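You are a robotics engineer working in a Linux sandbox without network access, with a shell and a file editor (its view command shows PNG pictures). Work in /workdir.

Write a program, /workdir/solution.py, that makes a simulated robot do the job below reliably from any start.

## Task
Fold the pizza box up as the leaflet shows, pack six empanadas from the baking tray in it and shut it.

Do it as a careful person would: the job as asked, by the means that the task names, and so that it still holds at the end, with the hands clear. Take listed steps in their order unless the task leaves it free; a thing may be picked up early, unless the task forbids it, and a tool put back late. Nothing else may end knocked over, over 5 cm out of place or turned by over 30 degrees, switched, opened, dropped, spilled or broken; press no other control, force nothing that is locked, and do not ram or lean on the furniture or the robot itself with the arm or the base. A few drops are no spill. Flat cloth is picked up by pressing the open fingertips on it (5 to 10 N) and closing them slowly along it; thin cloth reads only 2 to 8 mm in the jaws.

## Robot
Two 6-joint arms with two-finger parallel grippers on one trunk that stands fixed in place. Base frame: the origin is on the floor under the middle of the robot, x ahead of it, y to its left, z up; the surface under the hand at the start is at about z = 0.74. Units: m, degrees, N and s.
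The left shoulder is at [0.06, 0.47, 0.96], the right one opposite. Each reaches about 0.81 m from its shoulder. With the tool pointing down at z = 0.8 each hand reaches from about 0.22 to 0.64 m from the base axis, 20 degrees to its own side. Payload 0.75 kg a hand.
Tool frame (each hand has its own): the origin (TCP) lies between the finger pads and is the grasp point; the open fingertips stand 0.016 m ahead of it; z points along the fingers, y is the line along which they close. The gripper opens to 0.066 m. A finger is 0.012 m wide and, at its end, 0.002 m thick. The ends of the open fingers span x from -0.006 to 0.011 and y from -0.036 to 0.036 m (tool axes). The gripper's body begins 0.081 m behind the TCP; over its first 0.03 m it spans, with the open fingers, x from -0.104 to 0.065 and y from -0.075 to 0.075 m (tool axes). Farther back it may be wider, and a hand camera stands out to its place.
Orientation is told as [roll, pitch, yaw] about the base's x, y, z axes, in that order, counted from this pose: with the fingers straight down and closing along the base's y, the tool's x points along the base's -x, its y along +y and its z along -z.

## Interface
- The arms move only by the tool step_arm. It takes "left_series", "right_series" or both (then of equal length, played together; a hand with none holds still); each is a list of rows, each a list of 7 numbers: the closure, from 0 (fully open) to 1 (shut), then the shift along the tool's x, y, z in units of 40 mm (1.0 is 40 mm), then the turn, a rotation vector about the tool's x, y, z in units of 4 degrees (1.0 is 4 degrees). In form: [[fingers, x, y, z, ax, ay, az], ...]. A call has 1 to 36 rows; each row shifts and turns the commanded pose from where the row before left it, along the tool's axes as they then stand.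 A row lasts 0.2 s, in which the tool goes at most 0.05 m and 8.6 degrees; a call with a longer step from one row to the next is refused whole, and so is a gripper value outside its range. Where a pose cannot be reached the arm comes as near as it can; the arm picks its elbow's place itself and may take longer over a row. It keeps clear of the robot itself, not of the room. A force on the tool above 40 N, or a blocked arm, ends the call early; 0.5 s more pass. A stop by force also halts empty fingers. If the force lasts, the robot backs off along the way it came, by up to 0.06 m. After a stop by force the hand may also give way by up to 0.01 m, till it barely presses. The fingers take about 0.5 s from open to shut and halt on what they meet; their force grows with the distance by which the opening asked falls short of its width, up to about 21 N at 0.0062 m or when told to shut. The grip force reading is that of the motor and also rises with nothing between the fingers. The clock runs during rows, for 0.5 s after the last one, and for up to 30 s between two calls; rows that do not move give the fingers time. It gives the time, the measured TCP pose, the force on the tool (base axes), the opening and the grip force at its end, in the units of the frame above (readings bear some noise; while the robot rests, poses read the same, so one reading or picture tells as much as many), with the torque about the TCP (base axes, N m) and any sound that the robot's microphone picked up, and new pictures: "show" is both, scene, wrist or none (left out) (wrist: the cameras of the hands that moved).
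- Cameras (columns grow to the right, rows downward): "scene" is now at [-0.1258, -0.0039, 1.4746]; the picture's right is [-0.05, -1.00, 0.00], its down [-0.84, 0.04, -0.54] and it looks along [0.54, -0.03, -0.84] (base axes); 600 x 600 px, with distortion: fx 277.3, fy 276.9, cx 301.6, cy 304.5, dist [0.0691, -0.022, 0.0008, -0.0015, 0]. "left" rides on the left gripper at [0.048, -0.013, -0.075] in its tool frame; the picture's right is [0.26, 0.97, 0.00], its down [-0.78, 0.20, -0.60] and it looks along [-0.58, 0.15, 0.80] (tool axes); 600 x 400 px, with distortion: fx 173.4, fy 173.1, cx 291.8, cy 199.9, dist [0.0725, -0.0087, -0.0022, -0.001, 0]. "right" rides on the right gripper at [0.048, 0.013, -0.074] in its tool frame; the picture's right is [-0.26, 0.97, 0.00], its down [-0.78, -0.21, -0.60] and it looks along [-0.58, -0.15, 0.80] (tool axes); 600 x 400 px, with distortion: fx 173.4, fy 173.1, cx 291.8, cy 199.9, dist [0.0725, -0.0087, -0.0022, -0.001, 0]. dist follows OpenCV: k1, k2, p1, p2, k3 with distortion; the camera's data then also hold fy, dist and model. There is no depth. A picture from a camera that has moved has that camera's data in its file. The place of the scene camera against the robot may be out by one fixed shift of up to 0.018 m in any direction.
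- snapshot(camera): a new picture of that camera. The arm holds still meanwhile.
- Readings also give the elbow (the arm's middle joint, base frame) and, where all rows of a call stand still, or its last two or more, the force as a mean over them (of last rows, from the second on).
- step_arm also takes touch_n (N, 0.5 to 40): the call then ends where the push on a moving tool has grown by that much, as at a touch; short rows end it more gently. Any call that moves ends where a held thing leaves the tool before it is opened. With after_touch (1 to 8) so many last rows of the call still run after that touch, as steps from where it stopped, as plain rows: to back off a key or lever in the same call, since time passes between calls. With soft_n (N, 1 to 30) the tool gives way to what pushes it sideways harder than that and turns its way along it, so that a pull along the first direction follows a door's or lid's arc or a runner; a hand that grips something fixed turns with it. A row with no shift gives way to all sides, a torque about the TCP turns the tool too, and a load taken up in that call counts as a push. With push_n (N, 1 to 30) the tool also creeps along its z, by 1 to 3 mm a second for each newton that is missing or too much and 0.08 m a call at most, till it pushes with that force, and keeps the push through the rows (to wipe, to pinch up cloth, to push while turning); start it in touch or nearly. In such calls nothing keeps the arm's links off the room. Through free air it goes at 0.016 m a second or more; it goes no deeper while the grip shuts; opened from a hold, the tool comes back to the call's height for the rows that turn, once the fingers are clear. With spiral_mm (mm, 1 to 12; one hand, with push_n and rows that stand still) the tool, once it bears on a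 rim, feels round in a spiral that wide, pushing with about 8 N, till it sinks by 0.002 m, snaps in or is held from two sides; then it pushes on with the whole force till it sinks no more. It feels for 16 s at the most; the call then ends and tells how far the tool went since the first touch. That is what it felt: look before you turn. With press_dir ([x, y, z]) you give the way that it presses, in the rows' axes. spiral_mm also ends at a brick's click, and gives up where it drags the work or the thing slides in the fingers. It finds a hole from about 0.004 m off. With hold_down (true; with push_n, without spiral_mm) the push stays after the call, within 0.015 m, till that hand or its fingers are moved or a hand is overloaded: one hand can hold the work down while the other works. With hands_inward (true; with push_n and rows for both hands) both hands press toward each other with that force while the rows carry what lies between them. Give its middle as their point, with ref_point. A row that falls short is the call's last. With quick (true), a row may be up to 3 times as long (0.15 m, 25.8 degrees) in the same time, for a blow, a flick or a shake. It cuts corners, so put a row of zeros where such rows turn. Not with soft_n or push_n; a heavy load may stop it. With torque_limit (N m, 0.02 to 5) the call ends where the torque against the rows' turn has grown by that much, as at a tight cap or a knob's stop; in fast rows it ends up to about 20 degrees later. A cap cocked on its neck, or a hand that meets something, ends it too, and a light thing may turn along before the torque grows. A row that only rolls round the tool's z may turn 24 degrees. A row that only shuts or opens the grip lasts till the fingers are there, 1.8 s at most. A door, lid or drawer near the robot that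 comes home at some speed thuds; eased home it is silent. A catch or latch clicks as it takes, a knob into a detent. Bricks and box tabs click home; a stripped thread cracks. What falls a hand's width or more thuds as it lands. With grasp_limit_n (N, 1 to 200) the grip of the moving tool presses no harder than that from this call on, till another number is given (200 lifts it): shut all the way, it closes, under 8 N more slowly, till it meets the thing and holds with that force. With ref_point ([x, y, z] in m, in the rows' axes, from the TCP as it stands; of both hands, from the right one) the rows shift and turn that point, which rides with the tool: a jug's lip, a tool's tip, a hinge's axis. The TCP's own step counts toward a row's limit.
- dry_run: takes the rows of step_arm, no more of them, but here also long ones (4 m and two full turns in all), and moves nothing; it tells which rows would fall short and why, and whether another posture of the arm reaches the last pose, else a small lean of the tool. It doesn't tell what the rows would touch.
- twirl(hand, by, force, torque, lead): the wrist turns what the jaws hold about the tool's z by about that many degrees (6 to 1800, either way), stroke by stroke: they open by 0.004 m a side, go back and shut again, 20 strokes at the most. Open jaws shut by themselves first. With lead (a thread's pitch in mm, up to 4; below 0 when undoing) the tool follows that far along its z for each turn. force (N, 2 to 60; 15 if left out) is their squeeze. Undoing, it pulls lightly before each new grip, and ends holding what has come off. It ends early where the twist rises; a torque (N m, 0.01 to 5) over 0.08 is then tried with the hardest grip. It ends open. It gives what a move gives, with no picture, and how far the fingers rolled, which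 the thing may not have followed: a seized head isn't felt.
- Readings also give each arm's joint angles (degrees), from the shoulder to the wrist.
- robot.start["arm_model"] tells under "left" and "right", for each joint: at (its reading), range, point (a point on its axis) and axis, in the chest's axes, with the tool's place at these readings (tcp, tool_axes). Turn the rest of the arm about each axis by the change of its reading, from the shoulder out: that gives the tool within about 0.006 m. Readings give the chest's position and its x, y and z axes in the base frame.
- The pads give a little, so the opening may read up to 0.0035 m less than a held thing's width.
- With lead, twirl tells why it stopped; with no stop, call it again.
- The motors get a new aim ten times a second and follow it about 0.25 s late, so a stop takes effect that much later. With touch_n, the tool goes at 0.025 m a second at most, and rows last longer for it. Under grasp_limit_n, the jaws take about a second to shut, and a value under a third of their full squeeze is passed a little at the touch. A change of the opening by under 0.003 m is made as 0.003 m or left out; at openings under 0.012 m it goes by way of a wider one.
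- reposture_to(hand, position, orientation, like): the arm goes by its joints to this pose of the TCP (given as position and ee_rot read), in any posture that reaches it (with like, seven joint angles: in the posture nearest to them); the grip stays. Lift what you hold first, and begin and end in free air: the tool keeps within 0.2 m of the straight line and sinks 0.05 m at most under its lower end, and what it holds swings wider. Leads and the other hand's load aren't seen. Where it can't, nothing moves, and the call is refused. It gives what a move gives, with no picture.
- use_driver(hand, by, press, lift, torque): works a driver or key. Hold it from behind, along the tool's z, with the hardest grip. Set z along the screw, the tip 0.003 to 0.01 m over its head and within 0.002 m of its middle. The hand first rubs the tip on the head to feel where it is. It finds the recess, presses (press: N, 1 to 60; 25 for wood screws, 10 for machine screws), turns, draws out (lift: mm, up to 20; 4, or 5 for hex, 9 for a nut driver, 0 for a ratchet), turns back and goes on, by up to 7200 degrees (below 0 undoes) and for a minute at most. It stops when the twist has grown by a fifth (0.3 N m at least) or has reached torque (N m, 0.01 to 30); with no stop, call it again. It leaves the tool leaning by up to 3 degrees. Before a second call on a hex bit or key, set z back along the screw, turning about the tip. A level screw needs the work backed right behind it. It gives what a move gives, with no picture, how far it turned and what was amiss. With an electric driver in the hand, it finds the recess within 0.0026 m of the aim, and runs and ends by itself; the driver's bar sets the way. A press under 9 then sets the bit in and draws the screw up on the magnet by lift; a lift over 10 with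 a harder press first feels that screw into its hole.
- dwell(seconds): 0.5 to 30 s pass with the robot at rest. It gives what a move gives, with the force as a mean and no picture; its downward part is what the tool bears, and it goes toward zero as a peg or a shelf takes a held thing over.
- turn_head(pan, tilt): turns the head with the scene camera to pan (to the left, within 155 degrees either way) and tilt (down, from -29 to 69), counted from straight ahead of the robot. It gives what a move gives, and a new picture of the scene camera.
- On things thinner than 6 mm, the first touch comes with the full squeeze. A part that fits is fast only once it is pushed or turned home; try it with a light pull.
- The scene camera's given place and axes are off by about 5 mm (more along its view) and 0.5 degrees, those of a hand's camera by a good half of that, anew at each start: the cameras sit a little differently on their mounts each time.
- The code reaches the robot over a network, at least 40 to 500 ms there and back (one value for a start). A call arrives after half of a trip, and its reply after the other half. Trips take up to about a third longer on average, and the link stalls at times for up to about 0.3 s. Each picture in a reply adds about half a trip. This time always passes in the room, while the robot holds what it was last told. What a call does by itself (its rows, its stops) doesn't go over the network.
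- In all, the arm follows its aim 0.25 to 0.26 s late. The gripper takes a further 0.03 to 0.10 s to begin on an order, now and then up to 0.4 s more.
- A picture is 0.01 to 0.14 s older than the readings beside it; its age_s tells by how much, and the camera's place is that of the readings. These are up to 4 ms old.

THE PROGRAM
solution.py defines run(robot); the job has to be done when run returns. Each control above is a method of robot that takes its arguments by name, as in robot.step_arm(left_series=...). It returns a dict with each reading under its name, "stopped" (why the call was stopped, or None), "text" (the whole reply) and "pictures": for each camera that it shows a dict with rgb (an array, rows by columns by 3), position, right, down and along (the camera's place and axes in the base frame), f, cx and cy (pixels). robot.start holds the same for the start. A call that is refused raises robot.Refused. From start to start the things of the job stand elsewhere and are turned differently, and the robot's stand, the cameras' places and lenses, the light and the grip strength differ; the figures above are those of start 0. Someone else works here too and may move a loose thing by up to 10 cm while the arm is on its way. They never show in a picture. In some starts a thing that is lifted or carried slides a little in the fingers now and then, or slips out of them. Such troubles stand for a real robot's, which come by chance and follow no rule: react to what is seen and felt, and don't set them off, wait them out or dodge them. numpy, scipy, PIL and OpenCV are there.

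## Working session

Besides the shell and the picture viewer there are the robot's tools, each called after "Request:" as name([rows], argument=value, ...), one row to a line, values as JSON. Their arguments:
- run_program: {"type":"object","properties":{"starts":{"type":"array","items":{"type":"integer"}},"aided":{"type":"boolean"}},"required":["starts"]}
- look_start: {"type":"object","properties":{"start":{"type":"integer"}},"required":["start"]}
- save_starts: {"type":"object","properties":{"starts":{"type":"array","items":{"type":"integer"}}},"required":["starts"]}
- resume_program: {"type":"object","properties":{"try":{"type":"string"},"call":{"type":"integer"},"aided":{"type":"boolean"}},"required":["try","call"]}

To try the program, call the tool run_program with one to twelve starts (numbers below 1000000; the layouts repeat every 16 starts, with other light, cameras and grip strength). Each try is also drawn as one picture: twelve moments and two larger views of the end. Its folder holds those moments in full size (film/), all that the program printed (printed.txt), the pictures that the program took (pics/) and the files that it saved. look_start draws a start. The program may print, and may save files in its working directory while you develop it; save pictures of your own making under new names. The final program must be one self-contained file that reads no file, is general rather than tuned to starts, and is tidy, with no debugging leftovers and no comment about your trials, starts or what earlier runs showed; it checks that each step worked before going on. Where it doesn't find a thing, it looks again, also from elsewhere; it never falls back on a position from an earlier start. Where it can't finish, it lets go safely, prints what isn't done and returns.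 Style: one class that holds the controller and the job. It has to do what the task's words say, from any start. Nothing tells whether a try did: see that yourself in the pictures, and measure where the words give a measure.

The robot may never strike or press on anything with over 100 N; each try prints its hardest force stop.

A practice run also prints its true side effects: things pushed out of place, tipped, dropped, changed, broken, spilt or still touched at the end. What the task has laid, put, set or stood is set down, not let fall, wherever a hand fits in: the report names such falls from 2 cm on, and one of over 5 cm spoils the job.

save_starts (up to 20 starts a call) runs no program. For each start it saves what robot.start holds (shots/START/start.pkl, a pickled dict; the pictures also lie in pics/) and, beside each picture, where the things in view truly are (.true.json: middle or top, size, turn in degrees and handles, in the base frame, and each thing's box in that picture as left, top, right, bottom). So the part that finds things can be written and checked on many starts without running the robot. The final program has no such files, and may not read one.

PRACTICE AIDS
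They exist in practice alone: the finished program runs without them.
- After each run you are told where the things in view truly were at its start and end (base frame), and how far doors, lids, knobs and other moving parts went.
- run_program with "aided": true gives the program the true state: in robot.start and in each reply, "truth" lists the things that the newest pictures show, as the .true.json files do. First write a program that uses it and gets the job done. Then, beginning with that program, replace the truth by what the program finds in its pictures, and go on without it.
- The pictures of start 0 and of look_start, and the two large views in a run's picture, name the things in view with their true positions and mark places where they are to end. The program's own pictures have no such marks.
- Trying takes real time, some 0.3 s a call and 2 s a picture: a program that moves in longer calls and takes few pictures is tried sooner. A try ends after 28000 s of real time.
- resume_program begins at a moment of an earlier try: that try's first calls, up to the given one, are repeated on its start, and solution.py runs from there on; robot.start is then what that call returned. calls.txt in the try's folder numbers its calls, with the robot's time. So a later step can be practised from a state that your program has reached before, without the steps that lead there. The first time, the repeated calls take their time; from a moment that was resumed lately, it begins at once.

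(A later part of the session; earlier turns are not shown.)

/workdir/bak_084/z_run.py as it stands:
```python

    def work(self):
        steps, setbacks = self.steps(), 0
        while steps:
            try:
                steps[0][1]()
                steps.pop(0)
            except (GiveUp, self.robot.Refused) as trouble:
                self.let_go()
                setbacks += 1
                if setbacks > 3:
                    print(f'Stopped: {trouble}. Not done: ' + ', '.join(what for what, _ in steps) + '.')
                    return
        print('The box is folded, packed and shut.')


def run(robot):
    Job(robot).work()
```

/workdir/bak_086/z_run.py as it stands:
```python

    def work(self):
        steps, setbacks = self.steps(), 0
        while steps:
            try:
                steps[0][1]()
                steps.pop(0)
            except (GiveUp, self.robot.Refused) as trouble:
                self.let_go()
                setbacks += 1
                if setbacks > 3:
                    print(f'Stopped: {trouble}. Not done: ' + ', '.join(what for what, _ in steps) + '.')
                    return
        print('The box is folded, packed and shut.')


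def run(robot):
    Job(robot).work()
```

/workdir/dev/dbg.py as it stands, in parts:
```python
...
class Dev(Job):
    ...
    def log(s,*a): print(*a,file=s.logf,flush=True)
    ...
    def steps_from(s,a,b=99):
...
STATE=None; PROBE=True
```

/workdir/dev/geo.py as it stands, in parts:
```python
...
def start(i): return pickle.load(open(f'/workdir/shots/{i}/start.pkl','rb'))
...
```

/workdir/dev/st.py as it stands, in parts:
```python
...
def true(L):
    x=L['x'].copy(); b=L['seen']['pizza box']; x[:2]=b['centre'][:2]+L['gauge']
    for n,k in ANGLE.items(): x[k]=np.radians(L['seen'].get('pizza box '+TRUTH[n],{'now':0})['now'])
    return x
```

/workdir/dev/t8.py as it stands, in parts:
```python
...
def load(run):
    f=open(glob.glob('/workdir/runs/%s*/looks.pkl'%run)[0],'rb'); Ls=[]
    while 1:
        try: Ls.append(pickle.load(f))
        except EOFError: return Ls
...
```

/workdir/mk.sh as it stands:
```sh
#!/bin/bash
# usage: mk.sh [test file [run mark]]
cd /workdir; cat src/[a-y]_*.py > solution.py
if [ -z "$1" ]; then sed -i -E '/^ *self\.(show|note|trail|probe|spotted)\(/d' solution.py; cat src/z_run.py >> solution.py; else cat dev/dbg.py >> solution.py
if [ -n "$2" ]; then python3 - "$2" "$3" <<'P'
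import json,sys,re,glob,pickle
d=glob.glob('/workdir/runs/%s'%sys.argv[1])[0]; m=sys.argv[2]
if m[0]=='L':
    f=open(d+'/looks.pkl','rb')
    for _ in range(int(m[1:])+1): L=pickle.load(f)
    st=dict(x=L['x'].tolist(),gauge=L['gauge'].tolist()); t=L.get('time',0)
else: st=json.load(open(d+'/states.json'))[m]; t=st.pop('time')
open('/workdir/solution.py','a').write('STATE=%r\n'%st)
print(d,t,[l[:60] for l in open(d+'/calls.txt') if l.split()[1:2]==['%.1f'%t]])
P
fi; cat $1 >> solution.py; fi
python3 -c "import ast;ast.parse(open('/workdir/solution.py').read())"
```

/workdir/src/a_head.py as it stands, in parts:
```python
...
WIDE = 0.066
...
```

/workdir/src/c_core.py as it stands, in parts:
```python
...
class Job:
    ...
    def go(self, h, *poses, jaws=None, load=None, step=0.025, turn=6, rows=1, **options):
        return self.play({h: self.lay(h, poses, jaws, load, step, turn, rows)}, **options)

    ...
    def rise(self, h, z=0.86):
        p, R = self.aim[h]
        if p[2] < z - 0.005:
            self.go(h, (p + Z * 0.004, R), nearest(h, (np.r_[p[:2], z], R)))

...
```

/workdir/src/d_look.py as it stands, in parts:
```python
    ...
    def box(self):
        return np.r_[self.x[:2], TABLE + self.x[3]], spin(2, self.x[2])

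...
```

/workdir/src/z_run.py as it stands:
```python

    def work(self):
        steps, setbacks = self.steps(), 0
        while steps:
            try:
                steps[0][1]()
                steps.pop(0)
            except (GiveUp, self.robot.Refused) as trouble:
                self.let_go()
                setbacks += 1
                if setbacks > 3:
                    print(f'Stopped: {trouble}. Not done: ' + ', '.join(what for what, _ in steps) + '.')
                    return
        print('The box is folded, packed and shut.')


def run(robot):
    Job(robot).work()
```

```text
truly, at the start (base frame, m): pizza box middle [0.43, -0.1, 0.741], turned -180.0 degrees; empanada middle [0.496, 0.244, 0.757], turned -11.0 degrees; pizza box inside top [0.43, -0.102, 0.743], turned -180.0 degrees; empanada middle [0.579, 0.223, 0.757], turned 163.0 degrees; empanada middle [0.412, 0.265, 0.757], turned -19.0 degrees; empanada middle [0.514, 0.318, 0.757], turned 170.0 degrees; empanada middle [0.598, 0.297, 0.757], turned -21.0 degrees; empanada middle [0.431, 0.339, 0.757], turned -8.0 degrees; baking tray middle [0.505, 0.281, 0.746], turned -104.0 degrees; pizza box right side middle [0.299, -0.1, 0.741], turned to 0.0 degrees (shut 90.0, open 0.0); pizza box right front ear middle [0.299, 0.037, 0.741], turned to -0.0 degrees (shut 90.0, open 0.0); pizza box front wall middle [0.43, 0.036, 0.741], turned to -0.0 degrees (shut 90.0, open 0.0); pizza box wall top middle [0.43, 0.064, 0.741], turned to 0.0 degrees (shut 90.0, open 0.0); pizza box right back ear middle [0.299, -0.236, 0.741], turned to 0.0 degrees (shut 90.0, open 0.0); pizza box inner wall middle [0.43, 0.091, 0.741], turned to 0.0 degrees (shut 90.0, open 0.0); pizza box back wall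 middle [0.43, -0.237, 0.741], turned to -0.0 degrees (shut 90.0, open 0.0)
truly, at the end (base frame, m): pizza box middle [0.367, -0.026, 0.741], turned 179.0 degrees; empanada middle [0.496, 0.244, 0.757], turned -11.0 degrees; pizza box inside top [0.367, -0.027, 0.743], turned 179.0 degrees; empanada middle [0.579, 0.223, 0.757], turned 163.0 degrees; empanada middle [0.412, 0.265, 0.757], turned -19.0 degrees; empanada middle [0.514, 0.318, 0.757], turned 170.0 degrees; empanada middle [0.598, 0.297, 0.757], turned -21.0 degrees; empanada middle [0.431, 0.339, 0.757], turned -8.0 degrees; pizza box left side middle [0.498, -0.028, 0.742], turned to 0.0 degrees (shut 90.0, open 0.0); pizza box back wall middle [0.365, -0.161, 0.749], turned to 16.9 degrees (shut 90.0, open 0.0); pizza box front wall middle [0.369, 0.111, 0.742], turned to 0.0 degrees (shut 90.0, open 0.0); pizza box right side middle [0.236, -0.024, 0.742], turned to 0.0 degrees (shut 90.0, open 0.0); pizza box wall top middle [0.369, 0.139, 0.742], turned to 0.1 degrees (shut 90.0, open 0.0); pizza box left back ear middle [0.496, -0.163, 0.742], turned to 0.1 degrees (shut 90.0, open 0.0); pizza box left front ear middle [0.5, 0.11, 0.742], turned to 0.4 degrees (shut 90.0, open 0.0); pizza box lid flap middle [0.361, -0.396, 0.829], turned to 59.6 degrees (shut 90.0, open 0.0)
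truly, parts that move: pizza box right side turns from 90 (shut) to 0 (open) degrees: 0 at the start, 0 to 0 on the way, 0 at the end; pizza box right front ear turns from 90 (shut) to 0 (open) degrees: -0 at the start, -0 to -0 on the way, -0 at the end; pizza box front wall turns from 90 (shut) to 0 (open) degrees: -0 at the start, -0 to -0 on the way, 0 at the end; pizza box wall top turns from 90 (shut) to 0 (open) degrees: 0 at the start, 0 to 0.1 on the way, 0.1 at the end; pizza box right back ear turns from 90 (shut) to 0 (open) degrees: 0 at the start, 0 to 0.1 on the way, 0.1 at the end; pizza box inner wall turns from 90 (shut) to 0 (open) degrees: 0 at the start, 0 to 0 on the way, 0 at the end; pizza box back wall turns from 90 (shut) to 0 (open) degrees: -0 at the start, -0.2 to 69 on the way, 16.9 at the end; pizza box left side turns from 90 (shut) to 0 (open) degrees: 0 at the start, 0 to 0 on the way, 0 at the end

start 68: the program ran to its end; ended at 322 s after 224 calls; force stops 0; side effects: none; picture: runs/087_start68/film.png
truly, at the start (base frame, m): pizza box middle [0.43, -0.1, 0.741], turned -180.0 degrees; empanada middle [0.49, 0.261, 0.757], turned -78.0 degrees; pizza box inside top [0.43, -0.102, 0.743], turned -180.0 degrees; empanada middle [0.391, 0.318, 0.757], turned -68.0 degrees; empanada middle [0.434, 0.424, 0.757], turned -65.0 degrees; empanada middle [0.418, 0.236, 0.757], turned 106.0 degrees; empanada middle [0.462, 0.342, 0.757], turned 113.0 degrees; empanada middle [0.363, 0.399, 0.757], turned -76.0 degrees; pizza box right front ear middle [0.299, 0.037, 0.741], turned to -0.0 degrees (shut 90.0, open 0.0); pizza box right side middle [0.299, -0.1, 0.741], turned to 0.0 degrees (shut 90.0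, open 0.0); pizza box front wall middle [0.43, 0.036, 0.741], turned to -0.0 degrees (shut 90.0, open 0.0); pizza box wall top middle [0.43, 0.064, 0.741], turned to 0.0 degrees (shut 90.0, open 0.0); pizza box inner wall middle [0.43, 0.091, 0.741], turned to 0.0 degrees (shut 90.0, open 0.0); baking tray middle [0.426, 0.33, 0.746], turned -161.0 degrees; pizza box right back ear middle [0.299, -0.236, 0.741], turned to 0.0 degrees (shut 90.0, open 0.0); pizza box back wall middle [0.43, -0.237, 0.741], turned to -0.0 degrees (shut 90.0, open 0.0)
truly, at the end (base frame, m): pizza box middle [0.359, -0.017, 0.742], turned 178.0 degrees; empanada middle [0.489, 0.273, 0.757], turned -80.0 degrees; pizza box inside top [0.359, -0.019, 0.743], turned 178.0 degrees; empanada middle [0.391, 0.332, 0.757], turned -70.0 degrees; empanada middle [0.438, 0.437, 0.757], turned -67.0 degrees; empanada middle [0.416, 0.25, 0.757], turned 104.0 degrees; empanada middle [0.463, 0.355, 0.757], turned 111.0 degrees; empanada middle [0.365, 0.414, 0.757], turned -78.0 degrees; pizza box left side middle [0.49, -0.022, 0.742], turned to 0.0 degrees (shut 90.0, open 0.0); pizza box back wall middle [0.354, -0.152, 0.749], turned to 16.6 degrees (shut 90.0, open 0.0); pizza box front wall middle [0.364, 0.119, 0.742], turned to 0.0 degrees (shut 90.0, open 0.0); pizza box right side middle [0.228, -0.012, 0.742], turned to 0.1 degrees (shut 90.0, open 0.0); pizza box wall top middle [0.365, 0.147, 0.742], turned to 0.2 degrees (shut 90.0, open 0.0); pizza box left back ear middle [0.485, -0.157, 0.742], turned to 0.2 degrees (shut 90.0, open 0.0); pizza box left front ear middle [0.495, 0.116, 0.742], turned to 0.0 degrees (shut 90.0, open 0.0); pizza box inner wall middle [0.365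, 0.174, 0.742], turned to -0.0 degrees (shut 90.0, open 0.0)
truly, parts that move: pizza box right front ear turns from 90 (shut) to 0 (open) degrees: -0 at the start, -0 to -0 on the way, 0 at the end; pizza box right side turns from 90 (shut) to 0 (open) degrees: 0 at the start, 0 to 0.1 on the way, 0.1 at the end; pizza box front wall turns from 90 (shut) to 0 (open) degrees: -0 at the start, -0.1 to -0 on the way, 0 at the end; pizza box wall top turns from 90 (shut) to 0 (open) degrees: 0 at the start, 0 to 0.4 on the way, 0.2 at the end; pizza box inner wall turns from 90 (shut) to 0 (open) degrees: 0 at the start, 0 to 0 on the way, -0 at the end; pizza box right back ear turns from 90 (shut) to 0 (open) degrees: 0 at the start, 0 to 0.1 on the way, 0.1 at the end; pizza box back wall turns from 90 (shut) to 0 (open) degrees: -0 at the start, -0.2 to 65.2 on the way, 16.6 at the end; pizza box lid flap turns from 90 (shut) to 0 (open) degrees: 0 at the start, 0 to 111 on the way, 61.5 at the end

start 69: the program ran to its end; ended at 286 s after 193 calls; force stops 1, the hardest at 40 N; side effects: none; picture: runs/087_start69/film.png
truly, at the start (base frame, m): pizza box middle [0.43, -0.1, 0.741], turned -180.0 degrees; empanada middle [0.523, 0.365, 0.757], turned -126.0 degrees; pizza box inside top [0.43, -0.102, 0.743], turned -180.0 degrees; empanada middle [0.408, 0.237, 0.757], turned -139.0 degrees; empanada middle [0.466, 0.416, 0.757], turned -137.0 degrees; empanada middle [0.351, 0.287, 0.757], turned 45.0 degrees; empanada middle [0.465, 0.301, 0.757], turned 52.0 degrees; empanada middle [0.409, 0.351, 0.757], turned -129.0 degrees; pizza box right front ear middle [0.299, 0.037, 0.741], turned to -0.0 degrees (shut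 90.0, open 0.0); pizza box right side middle [0.299, -0.1, 0.741], turned to 0.0 degrees (shut 90.0, open 0.0); pizza box front wall middle [0.43, 0.036, 0.741], turned to -0.0 degrees (shut 90.0, open 0.0); pizza box wall top middle [0.43, 0.064, 0.741], turned to 0.0 degrees (shut 90.0, open 0.0); pizza box inner wall middle [0.43, 0.091, 0.741], turned to 0.0 degrees (shut 90.0, open 0.0); baking tray middle [0.437, 0.326, 0.746], turned 138.0 degrees; pizza box right back ear middle [0.299, -0.236, 0.741], turned to 0.0 degrees (shut 90.0, open 0.0); pizza box left front ear middle [0.561, 0.037, 0.741], turned to -0.0 degrees (shut 90.0, open 0.0)
truly, at the end (base frame, m): pizza box middle [0.351, -0.014, 0.741], turned 176.0 degrees; empanada middle [0.524, 0.385, 0.757], turned -129.0 degrees; pizza box inside top [0.351, -0.016, 0.743], turned 176.0 degrees; empanada middle [0.402, 0.264, 0.757], turned -142.0 degrees; empanada middle [0.47, 0.438, 0.757], turned -140.0 degrees; empanada middle [0.349, 0.317, 0.757], turned 42.0 degrees; empanada middle [0.463, 0.324, 0.757], turned 49.0 degrees; empanada middle [0.409, 0.378, 0.757], turned -132.0 degrees; pizza box left side middle [0.482, -0.024, 0.742], turned to 0.0 degrees (shut 90.0, open 0.0); pizza box back wall middle [0.341, -0.149, 0.749], turned to 17.3 degrees (shut 90.0, open 0.0); pizza box right side middle [0.22, -0.004, 0.742], turned to 0.0 degrees (shut 90.0, open 0.0); pizza box front wall middle [0.361, 0.122, 0.742], turned to 0.1 degrees (shut 90.0, open 0.0); pizza box wall top middle [0.363, 0.15, 0.742], turned to -0.0 degrees (shut 90.0, open 0.0); pizza box left back ear middle [0.472, -0.159, 0.742], turned to 0.2 degrees (shut 90.0, open 0.0); pizza box left front ear middle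 [0.492, 0.114, 0.742], turned to 0.0 degrees (shut 90.0, open 0.0); pizza box lid flap middle [0.324, -0.381, 0.831], turned to 62.9 degrees (shut 90.0, open 0.0)
truly, parts that move: pizza box right front ear turns from 90 (shut) to 0 (open) degrees: -0 at the start, -0 to -0 on the way, -0 at the end; pizza box right side turns from 90 (shut) to 0 (open) degrees: 0 at the start, 0 to 0 on the way, 0 at the end; pizza box front wall turns from 90 (shut) to 0 (open) degrees: -0 at the start, -0 to 0.1 on the way, 0.1 at the end; pizza box wall top turns from 90 (shut) to 0 (open) degrees: 0 at the start, 0 to 0 on the way, -0 at the end; pizza box inner wall turns from 90 (shut) to 0 (open) degrees: 0 at the start, 0 to 0 on the way, 0 at the end; pizza box right back ear turns from 90 (shut) to 0 (open) degrees: 0 at the start, 0 to 0 on the way, 0 at the end; pizza box left front ear turns from 90 (shut) to 0 (open) degrees: -0 at the start, -0 to -0 on the way, 0 at the end; pizza box left side turns from 90 (shut) to 0 (open) degrees: 0 at the start, 0 to 0 on the way, 0 at the end

start 70: the program ran to its end; ended at 328 s after 215 calls; force stops 0; side effects: none; picture: runs/087_start70/film.png
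truly, at the start (base frame, m): pizza box middle [0.43, -0.1, 0.741], turned -180.0 degrees; empanada middle [0.372, 0.327, 0.757], turned -13.0 degrees; pizza box inside top [0.43, -0.102, 0.743], turned -180.0 degrees; empanada middle [0.453, 0.299, 0.757], turned 165.0 degrees; empanada middle [0.51, 0.199, 0.757], turned 158.0 degrees; empanada middle [0.535, 0.271, 0.757], turned -26.0 degrees; empanada middle [0.347, 0.255, 0.757], turned -24.0 degrees; empanada middle [0.429, 0.227, 0.757], turned -16.0 degrees; baking tray middle [0.441, 0.263, 0.746], turned -109.0 degrees; pizza box right side middle [0.299, -0.1, 0.741], turned to 0.0 degrees (shut 90.0, open 0.0); pizza box right front ear middle [0.299, 0.037, 0.741], turned to -0.0 degrees (shut 90.0, open 0.0); pizza box front wall middle [0.43, 0.036, 0.741], turned to -0.0 degrees (shut 90.0, open 0.0); pizza box wall top middle [0.43, 0.064, 0.741], turned to 0.0 degrees (shut 90.0, open 0.0); pizza box right back ear middle [0.299, -0.236, 0.741], turned to 0.0 degrees (shut 90.0, open 0.0); pizza box inner wall middle [0.43, 0.091, 0.741], turned to 0.0 degrees (shut 90.0, open 0.0); pizza box back wall middle [0.43, -0.237, 0.741], turned to -0.0 degrees (shut 90.0, open 0.0)
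truly, at the end (base frame, m): pizza box middle [0.361, -0.013, 0.741], turned 178.0 degrees; empanada middle [0.368, 0.348, 0.757], turned -3.0 degrees; pizza box inside top [0.361, -0.015, 0.743], turned 178.0 degrees; empanada middle [0.452, 0.334, 0.757], turned 174.0 degrees; empanada middle [0.523, 0.244, 0.757], turned 167.0 degrees; empanada middle [0.537, 0.318, 0.757], turned -17.0 degrees; empanada middle [0.355, 0.274, 0.757], turned -14.0 degrees; empanada middle [0.439, 0.259, 0.757], turned -7.0 degrees; pizza box back wall middle [0.356, -0.148, 0.749], turned to 17.7 degrees (shut 90.0, open 0.0); pizza box left side middle [0.492, -0.018, 0.742], turned to 0.0 degrees (shut 90.0, open 0.0); pizza box right side middle [0.23, -0.008, 0.742], turned to 0.1 degrees (shut 90.0, open 0.0); pizza box front wall middle [0.367, 0.123, 0.742], turned to 0.1 degrees (shut 90.0, open 0.0); pizza box wall top middle [0.368, 0.151, 0.742], turned to 0.6 degrees (shut 90.0, open 0.0); pizza box left back ear middle [0.487, -0.154, 0.742], turned to 0.0 degrees (shut 90.0, open 0.0); pizza box left front ear middle [0.498, 0.119, 0.742], turned to 0.0 degrees (shut 90.0, open 0.0); pizza box lid flap middle [0.347, -0.38, 0.833], turned to 62.3 degrees (shut 90.0, open 0.0)
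truly, parts that move: pizza box right side turns from 90 (shut) to 0 (open) degrees: 0 at the start, 0 to 0.1 on the way, 0.1 at the end; pizza box right front ear turns from 90 (shut) to 0 (open) degrees: -0 at the start, -0 to 0.1 on the way, 0 at the end; pizza box front wall turns from 90 (shut) to 0 (open) degrees: -0 at the start, -0.1 to 0.1 on the way, 0.1 at the end; pizza box wall top turns from 90 (shut) to 0 (open) degrees: 0 at the start, 0 to 0.6 on the way, 0.6 at the end; pizza box right back ear turns from 90 (shut) to 0 (open) degrees: 0 at the start, 0 to 0.2 on the way, 0.1 at the end; pizza box inner wall turns from 90 (shut) to 0 (open) degrees: 0 at the start, 0 to 0.2 on the way, 0.1 at the end; pizza box back wall turns from 90 (shut) to 0 (open) degrees: -0 at the start, -0.1 to 68.1 on the way, 17.7 at the end; pizza box lid flap turns from 90 (shut) to 0 (open) degrees: 0 at the start, 0 to 114.8 on the way, 62.3 at the end

start 72: the program ran to its end; ended at 265 s after 185 calls; force stops 0; side effects: none; picture: runs/087_start72/film.png
truly, at the start (base frame, m): pizza box middle [0.43, -0.1, 0.741], turned -180.0 degrees; empanada middle [0.516, 0.297, 0.757], turned 172.0 degrees; pizza box inside top [0.43, -0.102, 0.743], turned -180.0 degrees; empanada middle [0.5, 0.223, 0.757], turned -9.0 degrees; empanada middle [0.432, 0.315, 0.757], turned -6.0 degrees; empanada middle [0.6, 0.279, 0.757], turned -19.0 degrees; empanada middle [0.416, 0.241, 0.757], turned -17.0 degrees; empanada middle [0.584, 0.205, 0.757], turned 165.0 degrees; baking tray middle [0.508, 0.26, 0.746], turned -102.0 degrees; pizza box inner wall middle [0.43, 0.091, 0.741], turned to 0.0 degrees (shut 90.0, open 0.0); pizza box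 right front ear middle [0.299, 0.037, 0.741], turned to -0.0 degrees (shut 90.0, open 0.0); pizza box right side middle [0.299, -0.1, 0.741], turned to 0.0 degrees (shut 90.0, open 0.0); pizza box wall top middle [0.43, 0.064, 0.741], turned to 0.0 degrees (shut 90.0, open 0.0); pizza box front wall middle [0.43, 0.036, 0.741], turned to -0.0 degrees (shut 90.0, open 0.0); pizza box right back ear middle [0.299, -0.236, 0.741], turned to 0.0 degrees (shut 90.0, open 0.0); pizza box left front ear middle [0.561, 0.037, 0.741], turned to -0.0 degrees (shut 90.0, open 0.0)
truly, at the end (base frame, m): pizza box middle [0.357, -0.017, 0.742], turned 178.0 degrees; empanada middle [0.517, 0.304, 0.757], turned 173.0 degrees; pizza box inside top [0.357, -0.019, 0.743], turned 178.0 degrees; empanada middle [0.502, 0.229, 0.757], turned -8.0 degrees; empanada middle [0.433, 0.321, 0.757], turned -6.0 degrees; empanada middle [0.601, 0.286, 0.757], turned -19.0 degrees; empanada middle [0.418, 0.247, 0.757], turned -17.0 degrees; empanada middle [0.586, 0.212, 0.757], turned 165.0 degrees; pizza box back wall middle [0.353, -0.152, 0.748], turned to 16.3 degrees (shut 90.0, open 0.0); pizza box left side middle [0.488, -0.021, 0.742], turned to 0.1 degrees (shut 90.0, open 0.0); pizza box right side middle [0.226, -0.013, 0.742], turned to 0.1 degrees (shut 90.0, open 0.0); pizza box front wall middle [0.362, 0.119, 0.742], turned to 0.1 degrees (shut 90.0, open 0.0); pizza box wall top middle [0.362, 0.147, 0.742], turned to 0.4 degrees (shut 90.0, open 0.0); pizza box left back ear middle [0.484, -0.157, 0.742], turned to 0.1 degrees (shut 90.0, open 0.0); pizza box right back ear middle [0.222, -0.149, 0.742], turned to 0.1 degrees (shut 90.0, open 0.0); pizza box left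 front ear middle [0.493, 0.116, 0.742], turned to 0.0 degrees (shut 90.0, open 0.0)
truly, parts that move: pizza box inner wall turns from 90 (shut) to 0 (open) degrees: 0 at the start, 0 to 0 on the way, -0 at the end; pizza box right front ear turns from 90 (shut) to 0 (open) degrees: -0 at the start, -0 to 0.1 on the way, 0.1 at the end; pizza box right side turns from 90 (shut) to 0 (open) degrees: 0 at the start, 0 to 0.1 on the way, 0.1 at the end; pizza box wall top turns from 90 (shut) to 0 (open) degrees: 0 at the start, 0 to 0.5 on the way, 0.4 at the end; pizza box front wall turns from 90 (shut) to 0 (open) degrees: -0 at the start, -0.1 to 0.1 on the way, 0.1 at the end; pizza box right back ear turns from 90 (shut) to 0 (open) degrees: 0 at the start, 0 to 0.1 on the way, 0.1 at the end; pizza box left front ear turns from 90 (shut) to 0 (open) degrees: -0 at the start, -0 to 0.1 on the way, 0 at the end; pizza box back wall turns from 90 (shut) to 0 (open) degrees: -0 at the start, -0.2 to 66.5 on the way, 16.3 at the end

start 74: the program ran to its end; ended at 211 s after 154 calls; force stops 0; side effects: none; picture: runs/087_start74/film.png
truly, at the start (base frame, m): pizza box middle [0.38, -0.15, 0.741], turned -180.0 degrees; empanada middle [0.288, 0.28, 0.757], turned -1.0 degrees; pizza box inside top [0.38, -0.152, 0.743], turned -180.0 degrees; empanada middle [0.374, 0.282, 0.757], turned -175.0 degrees; empanada middle [0.376, 0.206, 0.757], turned 6.0 degrees; empanada middle [0.46, 0.284, 0.757], turned 177.0 degrees; empanada middle [0.462, 0.208, 0.757], turned -172.0 degrees; empanada middle [0.29, 0.204, 0.757], turned 175.0 degrees; baking tray middle [0.375, 0.244, 0.746], turned 92.0 degrees; pizza box right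 front ear middle [0.249, -0.013, 0.741], turned to -0.0 degrees (shut 90.0, open 0.0); pizza box front wall middle [0.38, -0.014, 0.741], turned to -0.0 degrees (shut 90.0, open 0.0); pizza box right side middle [0.249, -0.15, 0.741], turned to 0.0 degrees (shut 90.0, open 0.0); pizza box wall top middle [0.38, 0.014, 0.741], turned to 0.0 degrees (shut 90.0, open 0.0); pizza box inner wall middle [0.38, 0.041, 0.741], turned to 0.0 degrees (shut 90.0, open 0.0); pizza box left front ear middle [0.511, -0.013, 0.741], turned to -0.0 degrees (shut 90.0, open 0.0); pizza box right back ear middle [0.249, -0.286, 0.741], turned to 0.0 degrees (shut 90.0, open 0.0)
truly, at the end (base frame, m): pizza box middle [0.36, -0.016, 0.741], turned 179.0 degrees; empanada middle [0.288, 0.324, 0.757], turned -4.0 degrees; pizza box inside top [0.36, -0.018, 0.743], turned 179.0 degrees; empanada middle [0.374, 0.323, 0.757], turned -178.0 degrees; empanada middle [0.373, 0.247, 0.757], turned 4.0 degrees; empanada middle [0.46, 0.322, 0.757], turned 174.0 degrees; empanada middle [0.458, 0.246, 0.757], turned -175.0 degrees; empanada middle [0.287, 0.249, 0.757], turned 172.0 degrees; pizza box back wall middle [0.358, -0.151, 0.749], turned to 17.5 degrees (shut 90.0, open 0.0); pizza box left side middle [0.491, -0.018, 0.742], turned to 0.1 degrees (shut 90.0, open 0.0); pizza box right side middle [0.229, -0.014, 0.742], turned to 0.1 degrees (shut 90.0, open 0.0); pizza box front wall middle [0.362, 0.12, 0.742], turned to 0.0 degrees (shut 90.0, open 0.0); pizza box wall top middle [0.362, 0.148, 0.742], turned to -0.0 degrees (shut 90.0, open 0.0); pizza box left back ear middle [0.489, -0.154, 0.742], turned to 0.1 degrees (shut 90.0, open 0.0); pizza box right back ear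 middle [0.227, -0.15, 0.742], turned to 0.2 degrees (shut 90.0, open 0.0); pizza box lid flap middle [0.354, -0.385, 0.832], turned to 59.4 degrees (shut 90.0, open 0.0)
truly, parts that move: pizza box right front ear turns from 90 (shut) to 0 (open) degrees: -0 at the start, -0 to -0 on the way, -0 at the end; pizza box front wall turns from 90 (shut) to 0 (open) degrees: -0 at the start, -0 to -0 on the way, 0 at the end; pizza box right side turns from 90 (shut) to 0 (open) degrees: 0 at the start, 0 to 0.1 on the way, 0.1 at the end; pizza box wall top turns from 90 (shut) to 0 (open) degrees: 0 at the start, 0 to 0 on the way, -0 at the end; pizza box inner wall turns from 90 (shut) to 0 (open) degrees: 0 at the start, 0 to 0 on the way, 0 at the end; pizza box left front ear turns from 90 (shut) to 0 (open) degrees: -0 at the start, -0 to -0 on the way, 0 at the end; pizza box right back ear turns from 90 (shut) to 0 (open) degrees: 0 at the start, 0 to 0.2 on the way, 0.2 at the end; pizza box lid flap turns from 90 (shut) to 0 (open) degrees: 0 at the start, 0 to 109.6 on the way, 59.4 at the end

start 78: the program ran to its end; ended at 302 s after 218 calls; force stops 1, the hardest at 40 N; side effects: none; picture: runs/087_start78/film.png
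truly, at the start (base frame, m): pizza box middle [0.43, -0.1, 0.741], turned -180.0 degrees; empanada middle [0.398, 0.418, 0.757], turned -117.0 degrees; pizza box inside top [0.43, -0.102, 0.743], turned -180.0 degrees; empanada middle [0.436, 0.309, 0.757], turned 72.0 degrees; empanada middle [0.468, 0.389, 0.757], turned -106.0 degrees; empanada middle [0.366, 0.338, 0.757], turned -109.0 degrees; empanada middle [0.403, 0.23, 0.757], turned -119.0 degrees; empanada middle [0.333, 0.258, 0.757], turned 65.0 degrees; pizza box right front ear middle [0.299, 0.037, 0.741], turned to -0.0 degrees (shut 90.0, open 0.0); pizza box front wall middle [0.43, 0.036, 0.741], turned to -0.0 degrees (shut 90.0, open 0.0); pizza box wall top middle [0.43, 0.064, 0.741], turned to 0.0 degrees (shut 90.0, open 0.0); pizza box inner wall middle [0.43, 0.091, 0.741], turned to 0.0 degrees (shut 90.0, open 0.0); pizza box right side middle [0.299, -0.1, 0.741], turned to 0.0 degrees (shut 90.0, open 0.0); baking tray middle [0.401, 0.324, 0.746], turned 158.0 degrees; pizza box left front ear middle [0.561, 0.037, 0.741], turned to -0.0 degrees (shut 90.0, open 0.0); pizza box left side middle [0.561, -0.1, 0.741], turned to 0.0 degrees (shut 90.0, open 0.0)
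truly, at the end (base frame, m): pizza box middle [0.364, -0.016, 0.741], turned 175.0 degrees; empanada middle [0.394, 0.44, 0.757], turned -114.0 degrees; pizza box inside top [0.364, -0.018, 0.743], turned 175.0 degrees; empanada middle [0.438, 0.334, 0.757], turned 75.0 degrees; empanada middle [0.466, 0.416, 0.757], turned -104.0 degrees; empanada middle [0.366, 0.359, 0.757], turned -106.0 degrees; empanada middle [0.409, 0.253, 0.757], turned -116.0 degrees; empanada middle [0.338, 0.278, 0.757], turned 68.0 degrees; pizza box left side middle [0.495, -0.029, 0.742], turned to 0.0 degrees (shut 90.0, open 0.0); pizza box back wall middle [0.352, -0.151, 0.749], turned to 16.8 degrees (shut 90.0, open 0.0); pizza box front wall middle [0.377, 0.119, 0.742], turned to 0.0 degrees (shut 90.0, open 0.0); pizza box right side middle [0.234, -0.004, 0.742], turned to 0.1 degrees (shut 90.0, open 0.0); pizza box wall top middle [0.38, 0.147, 0.742], turned to 0.3 degrees (shut 90.0, open 0.0); pizza box left front ear middle [0.508, 0.108, 0.742], turned to 0.0 degrees (shut 90.0, open 0.0); pizza box left back ear middle [0.482, -0.164, 0.742], turned to 0.1 degrees (shut 90.0, open 0.0); pizza box inner wall middle [0.382, 0.174, 0.742], turned to -0.1 degrees (shut 90.0, open 0.0)
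truly, parts that move: pizza box right front ear turns from 90 (shut) to 0 (open) degrees: -0 at the start, -0 to -0 on the way, 0 at the end; pizza box front wall turns from 90 (shut) to 0 (open) degrees: -0 at the start, -0.1 to 0.1 on the way, 0 at the end; pizza box wall top turns from 90 (shut) to 0 (open) degrees: 0 at the start, 0 to 0.5 on the way, 0.3 at the end; pizza box inner wall turns from 90 (shut) to 0 (open) degrees: 0 at the start, -0.1 to 0 on the way, -0.1 at the end; pizza box right side turns from 90 (shut) to 0 (open) degrees: 0 at the start, 0 to 0.1 on the way, 0.1 at the end; pizza box left front ear turns from 90 (shut) to 0 (open) degrees: -0 at the start, -0 to -0 on the way, 0 at the end; pizza box left side turns from 90 (shut) to 0 (open) degrees: 0 at the start, 0 to 0 on the way, 0 at the end; pizza box right back ear turns from 90 (shut) to 0 (open) degrees: 0 at the start, 0 to 0 on the way, 0 at the end

start 79: the program ran to its end; ended at 325 s after 243 calls; force stops 3, the hardest at 44 N; side effects: none; picture: runs/087_start79/film.png
truly, at the start (base frame, m): pizza box middle [0.43, -0.1, 0.741], turned -180.0 degrees; empanada middle [0.556, 0.338, 0.757], turned 10.0 degrees; pizza box inside top [0.43, -0.102, 0.743], turned -180.0 degrees; empanada middle [0.474, 0.312, 0.757], turned -159.0 degrees; empanada middle [0.414, 0.214, 0.757], turned 12.0 degrees; empanada middle [0.578, 0.266, 0.757], turned -166.0 degrees; empanada middle [0.496, 0.24, 0.757], turned 20.0 degrees; empanada middle [0.392, 0.286, 0.757], turned 23.0 degrees; pizza box right side middle [0.299, -0.1, 0.741], turned to 0.0 degrees (shut 90.0, open 0.0); pizza box right front ear middle [0.299, 0.037, 0.741], turned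 to -0.0 degrees (shut 90.0, open 0.0); pizza box front wall middle [0.43, 0.036, 0.741], turned to -0.0 degrees (shut 90.0, open 0.0); pizza box wall top middle [0.43, 0.064, 0.741], turned to 0.0 degrees (shut 90.0, open 0.0); baking tray middle [0.485, 0.276, 0.746], turned -73.0 degrees; pizza box inner wall middle [0.43, 0.091, 0.741], turned to 0.0 degrees (shut 90.0, open 0.0); pizza box right back ear middle [0.299, -0.236, 0.741], turned to 0.0 degrees (shut 90.0, open 0.0); pizza box back wall middle [0.43, -0.237, 0.741], turned to -0.0 degrees (shut 90.0, open 0.0)
truly, at the end (base frame, m): pizza box middle [0.369, -0.015, 0.741], turned 175.0 degrees; empanada middle [0.567, 0.353, 0.757], turned 1.0 degrees; pizza box inside top [0.369, -0.017, 0.743], turned 175.0 degrees; empanada middle [0.481, 0.338, 0.757], turned -166.0 degrees; empanada middle [0.409, 0.248, 0.757], turned 5.0 degrees; empanada middle [0.578, 0.278, 0.757], turned -175.0 degrees; empanada middle [0.493, 0.263, 0.757], turned 13.0 degrees; empanada middle [0.396, 0.323, 0.757], turned 16.0 degrees; pizza box left side middle [0.5, -0.027, 0.742], turned to 0.0 degrees (shut 90.0, open 0.0); pizza box back wall middle [0.357, -0.15, 0.749], turned to 18.5 degrees (shut 90.0, open 0.0); pizza box front wall middle [0.38, 0.12, 0.742], turned to 0.1 degrees (shut 90.0, open 0.0); pizza box right side middle [0.238, -0.004, 0.742], turned to 0.1 degrees (shut 90.0, open 0.0); pizza box wall top middle [0.383, 0.148, 0.742], turned to 0.1 degrees (shut 90.0, open 0.0); pizza box left front ear middle [0.511, 0.11, 0.742], turned to 0.0 degrees (shut 90.0, open 0.0); pizza box lid flap middle [0.338, -0.382, 0.837], turned to 57.8 degrees (shut 90.0, open 0.0); pizza box left back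 ear middle [0.488, -0.162, 0.742], turned to 0.2 degrees (shut 90.0, open 0.0)
truly, parts that move: pizza box right side turns from 90 (shut) to 0 (open) degrees: 0 at the start, 0 to 0.1 on the way, 0.1 at the end; pizza box right front ear turns from 90 (shut) to 0 (open) degrees: -0 at the start, -0 to -0 on the way, 0 at the end; pizza box front wall turns from 90 (shut) to 0 (open) degrees: -0 at the start, -0.1 to 0.1 on the way, 0.1 at the end; pizza box wall top turns from 90 (shut) to 0 (open) degrees: 0 at the start, 0 to 0.4 on the way, 0.1 at the end; pizza box inner wall turns from 90 (shut) to 0 (open) degrees: 0 at the start, -0.1 to 0 on the way, -0.1 at the end; pizza box right back ear turns from 90 (shut) to 0 (open) degrees: 0 at the start, 0 to 0.2 on the way, 0.2 at the end; pizza box back wall turns from 90 (shut) to 0 (open) degrees: -0 at the start, -0.2 to 67.3 on the way, 18.5 at the end; pizza box left side turns from 90 (shut) to 0 (open) degrees: 0 at the start, 0 to 0 on the way, 0 at the end

start 89: the program ran to its end; ended at 254 s after 182 calls; force stops 0; side effects: none; picture: runs/087_start89/film.png
truly, at the start (base frame, m): pizza box middle [0.43, -0.1, 0.741], turned -180.0 degrees; empanada middle [0.462, 0.309, 0.757], turned 105.0 degrees; pizza box inside top [0.43, -0.102, 0.743], turned -180.0 degrees; empanada middle [0.444, 0.393, 0.757], turned -81.0 degrees; empanada middle [0.388, 0.293, 0.757], turned -74.0 degrees; empanada middle [0.406, 0.209, 0.757], turned 108.0 degrees; empanada middle [0.48, 0.225, 0.757], turned 97.0 degrees; empanada middle [0.37, 0.377, 0.757], turned 95.0 degrees; pizza box right front ear middle [0.299, 0.037, 0.741], turned to -0.0 degrees (shut 90.0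, open 0.0); pizza box front wall middle [0.43, 0.036, 0.741], turned to -0.0 degrees (shut 90.0, open 0.0); pizza box wall top middle [0.43, 0.064, 0.741], turned to 0.0 degrees (shut 90.0, open 0.0); pizza box right side middle [0.299, -0.1, 0.741], turned to 0.0 degrees (shut 90.0, open 0.0); pizza box inner wall middle [0.43, 0.091, 0.741], turned to 0.0 degrees (shut 90.0, open 0.0); baking tray middle [0.425, 0.301, 0.746], turned 12.0 degrees; pizza box left front ear middle [0.561, 0.037, 0.741], turned to -0.0 degrees (shut 90.0, open 0.0); pizza box left side middle [0.561, -0.1, 0.741], turned to 0.0 degrees (shut 90.0, open 0.0)
truly, at the end (base frame, m): pizza box middle [0.352, -0.018, 0.741], turned 177.0 degrees; empanada middle [0.465, 0.341, 0.757], turned 98.0 degrees; pizza box inside top [0.352, -0.02, 0.743], turned 177.0 degrees; empanada middle [0.457, 0.426, 0.757], turned -88.0 degrees; empanada middle [0.39, 0.334, 0.757], turned -81.0 degrees; empanada middle [0.397, 0.249, 0.757], turned 101.0 degrees; empanada middle [0.472, 0.255, 0.757], turned 90.0 degrees; empanada middle [0.382, 0.42, 0.757], turned 88.0 degrees; pizza box left side middle [0.483, -0.024, 0.742], turned to 0.0 degrees (shut 90.0, open 0.0); pizza box back wall middle [0.346, -0.153, 0.749], turned to 16.7 degrees (shut 90.0, open 0.0); pizza box front wall middle [0.358, 0.118, 0.742], turned to -0.0 degrees (shut 90.0, open 0.0); pizza box right side middle [0.221, -0.013, 0.742], turned to 0.1 degrees (shut 90.0, open 0.0); pizza box wall top middle [0.36, 0.146, 0.742], turned to 0.3 degrees (shut 90.0, open 0.0); pizza box left back ear middle [0.477, -0.16, 0.742], turned to 0.4 degrees (shut 90.0, open 0.0); pizza box left front ear middle [0.489, 0.113, 0.742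], turned to 0.2 degrees (shut 90.0, open 0.0); pizza box lid flap middle [0.336, -0.388, 0.828], turned to 60.6 degrees (shut 90.0, open 0.0)
truly, parts that move: pizza box right front ear turns from 90 (shut) to 0 (open) degrees: -0 at the start, -0 to -0 on the way, 0 at the end; pizza box front wall turns from 90 (shut) to 0 (open) degrees: -0 at the start, -0.1 to -0 on the way, -0 at the end; pizza box wall top turns from 90 (shut) to 0 (open) degrees: 0 at the start, 0 to 0.6 on the way, 0.3 at the end; pizza box right side turns from 90 (shut) to 0 (open) degrees: 0 at the start, 0 to 0.1 on the way, 0.1 at the end; pizza box inner wall turns from 90 (shut) to 0 (open) degrees: 0 at the start, 0 to 0 on the way, 0 at the end; pizza box left front ear turns from 90 (shut) to 0 (open) degrees: -0 at the start, -0 to 0.2 on the way, 0.2 at the end; pizza box left side turns from 90 (shut) to 0 (open) degrees: 0 at the start, 0 to 0 on the way, 0 at the end; pizza box right back ear turns from 90 (shut) to 0 (open) degrees: 0 at the start, 0 to 0.1 on the way, 0.1 at the end
```

```bash
cd /workdir; for n in 82 80 64 69 78 79 89; do echo "--- $n $(head -1 runs/087_start$n/log.txt | sed 's/.*cast/cast/')"; sed -n '/== 1/,$p' runs/087_start$n/log.txt | grep -E 'hoist|^L' | tail -4 | cut -c1-130; done; grep -h FORCE runs/087_start*/log.txt | cut -c1-250
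```

```text
--- 82 cast 0.02 0.18 0.04
    hoist r tip (-1 -350 127) err (-1 -2 -2) F (1 -1 -7) w1.8/0 g33 [14 13 62 -1,1]
    hoist r tip (-1 -270 218) err (-1 -3 -1) F (-6 -6 -4) w1.8/0 g32 [39 14 62 -1,-0]
    hoist r tip (-1 -156 266) err (-1 -2 0) F (-8 -14 -3) w1.8/0 g33 [68 12 62 -1,-0]
L8 t243 r0.67 (360 -15 -3.8) e(1 -2 0) back=18[17] lid=-3[-2]
--- 80 cast -0.04 -0.04 -0.09
    hoist r tip (0 -350 129) err (-0 -2 1) F (0 -1 -7) w2.0/0 g24 [15 13 62 1,-1]
    hoist r tip (1 -272 219) err (1 -5 -0) F (-6 -7 -4) w2.0/0 g23 [39 14 62 2,-1]
    hoist r tip (2 -158 268) err (2 -5 3) F (-7 -14 -4) w2.0/0 g23 [67 13 62 2,-1]
L7 t226 r0.68 (360 -18 -3.7) e(-1 -1 0) back=19[18] lid=-3[-2]
--- 64 cast 0.04 -0.02 0.01
    hoist r tip (-1 -347 129) err (-1 0 0) F (0 -0 -7) w1.9/0 g27 [15 12 62 2,3]
    hoist r tip (-0 -270 219) err (-1 -3 -0) F (-4 -8 -5) w1.9/0 g27 [39 13 63 1,3]
    hoist r tip (1 -157 268) err (1 -4 2) F (-6 -13 -3) w1.9/0 g28 [66 13 63 1,3]
L8 t232 r0.68 (360 -14 -4.6) e(-1 -2 -1) back=16[16] lid=-2[-2]
--- 69 cast -0.03 0.01 -0.03
    hoist r tip (-1 -348 128) err (-1 -2 -0) F (0 -1 -6) w1.9/0 g30 [14 13 64 3,-2]
    hoist r tip (0 -269 219) err (0 -3 0) F (-4 -7 -4) w1.9/0 g30 [40 13 64 3,-2]
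    hoist r tip (2 -157 266) err (2 -4 2) F (-6 -15 -4) w1.9/0 g30 [67 12 65 3,-2]
L9 t282 r0.71 (356 -15 -4.1) e(-2 -0 -0) back=17[17] lid=-2[-2]
--- 78 cast -0.01 -0.07 -0.05
    hoist r tip (1 -348 129) err (0 -1 1) F (-1 0 -8) w1.8/0 g30 [15 12 62 2,2]
    hoist r tip (1 -268 220) err (1 -1 1) F (-5 -6 -5) w1.8/0 g30 [40 13 62 2,2]
    hoist r tip (2 -157 268) err (1 -3 3) F (-5 -15 -6) w1.8/0 g30 [68 11 63 2,2]
L10 t299 r0.64 (360 -17 -4.9) e(-1 -2 0) back=18[17] lid=-3[-2]
--- 79 cast 0.03 0.03 0.01
    hoist r tip (2 -350 127) err (2 -3 -1) F (2 -3 -6) w1.9/0 g32 [14 13 62 3,-1]
    hoist r tip (2 -271 219) err (2 -4 -0) F (-4 -8 -4) w1.9/0 g32 [40 14 62 2,-2]
    hoist r tip (4 -157 267) err (3 -4 1) F (-5 -14 -3) w1.9/0 g32 [67 13 62 2,-2]
L11 t322 r0.73 (365 -17 -4.7) e(-2 -1 0) back=19[18] lid=-2[-2]
--- 89 cast -0.37 -0.05 -0.02
    hoist r tip (-0 -348 127) err (-0 -0 -1) F (3 1 -8) w2.0/0 g30 [15 12 62 2,2]
    hoist r tip (1 -269 219) err (1 -2 -1) F (-5 -7 -4) w2.0/0 g30 [40 13 62 2,1]
    hoist r tip (3 -157 267) err (2 -3 2) F (-6 -14 -6) w2.0/0 g30 [68 11 63 2,1]
L8 t252 r0.74 (354 -18 -2.4) e(-1 -2 1) back=18[17] lid=-3[-2]
    d20 2:-0/17/24,27 5:-2/12/30,32 >>['FORCE'] 9:-3/0/-1,3 13:-10/0/28,30 [9 2,2]
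    d20 >>['FORCE'] 2:2/0/2,3 5:-8/0/18,20 [1 2,4]
    d19 2:0/19/30,33 5:-0/31/34,36 >>['FORCE'] 9:-6/0/1,4 13:-10/0/20,22 [0 1,3]
    d21 >>['FORCE'] 2:3/0/1,2 5:-7/0/24,27 [6 1,4]
```

```bash
cd /workdir && cat > dev/t_retry.py <<'P'
class Abort(Exception): pass
class T(Dev):
    left=-1
    def probe(s,*a):
        Dev.probe(s,*a); s.left-=1
        if s.left==0: raise Abort()
    def tuck(s,h,o):
        mode,s.mode,n=s.mode,0,s.box()[1]@Y
        if mode: s.log('FORCED',mode)
        if mode==1:
            p,R=s.aim[o]; s.go(o,(p-n*0.22+Z*0.02,R),step=0.012); return
        if mode==2: s.left=4
        try: Job.tuck(s,h,o)
        except Abort:
            p,R=s.aim[o]; s.go(o,(p-n*0.03,R)); s.rise(o); p,R=s.aim[h]; s.go(h,(p+n*0.1+Z*0.05,R),jaws=WIDE); s.rise(h,0.9)
def run(robot):
    j=T(robot,STATE); t=[x for x in robot.start['truth'] if x['name']=='baking tray']; c=t[0]['centre'] if t else (0,0)
    j.mode=0 if c[1]<0.32 else 1 if c[0]<0.41 else 2
    j.steps_from(0)
P
./mk.sh dev/t_retry.py; python3 - <<'P'
import json
for s in range(16):
    T=json.load(open(f'/workdir/shots/{s}/pics/000_scene.true.json'))['things']
    print(s,[(t['centre'][:2],t['yaw']) for t in T if t['name'] in('baking tray','pizza box')])
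P
```

```text
0 [([0.43, -0.1], -180.0), ([0.5, 0.292], -75.0)]
1 [([0.304, -0.234], 135.0)]
2 [([0.43, -0.1], -180.0), ([0.505, 0.281], -104.0)]
3 [([0.38, -0.05], -180.0), ([0.419, 0.282], 85.0)]
4 [([0.43, -0.1], -180.0), ([0.426, 0.33], -161.0)]
5 [([0.43, -0.1], -180.0), ([0.437, 0.326], 138.0)]
6 [([0.43, -0.1], -180.0), ([0.441, 0.263], -109.0)]
7 [([0.38, -0.15], -180.0), ([0.408, 0.253], 78.0)]
8 [([0.43, -0.1], -180.0), ([0.508, 0.26], -102.0)]
9 [([0.43, -0.1], -180.0)]
10 [([0.38, -0.15], -180.0), ([0.375, 0.244], 92.0)]
11 [([0.43, -0.1], -180.0), ([0.469, 0.322], -41.0)]
12 [([0.43, -0.1], -180.0), ([0.447, 0.279], 92.0)]
13 [([0.43, -0.1], -180.0), ([0.452, 0.296], 103.0)]
14 [([0.43, -0.1], -180.0), ([0.401, 0.324], 158.0)]
15 [([0.43, -0.1], -180.0), ([0.485, 0.276], -73.0)]
```

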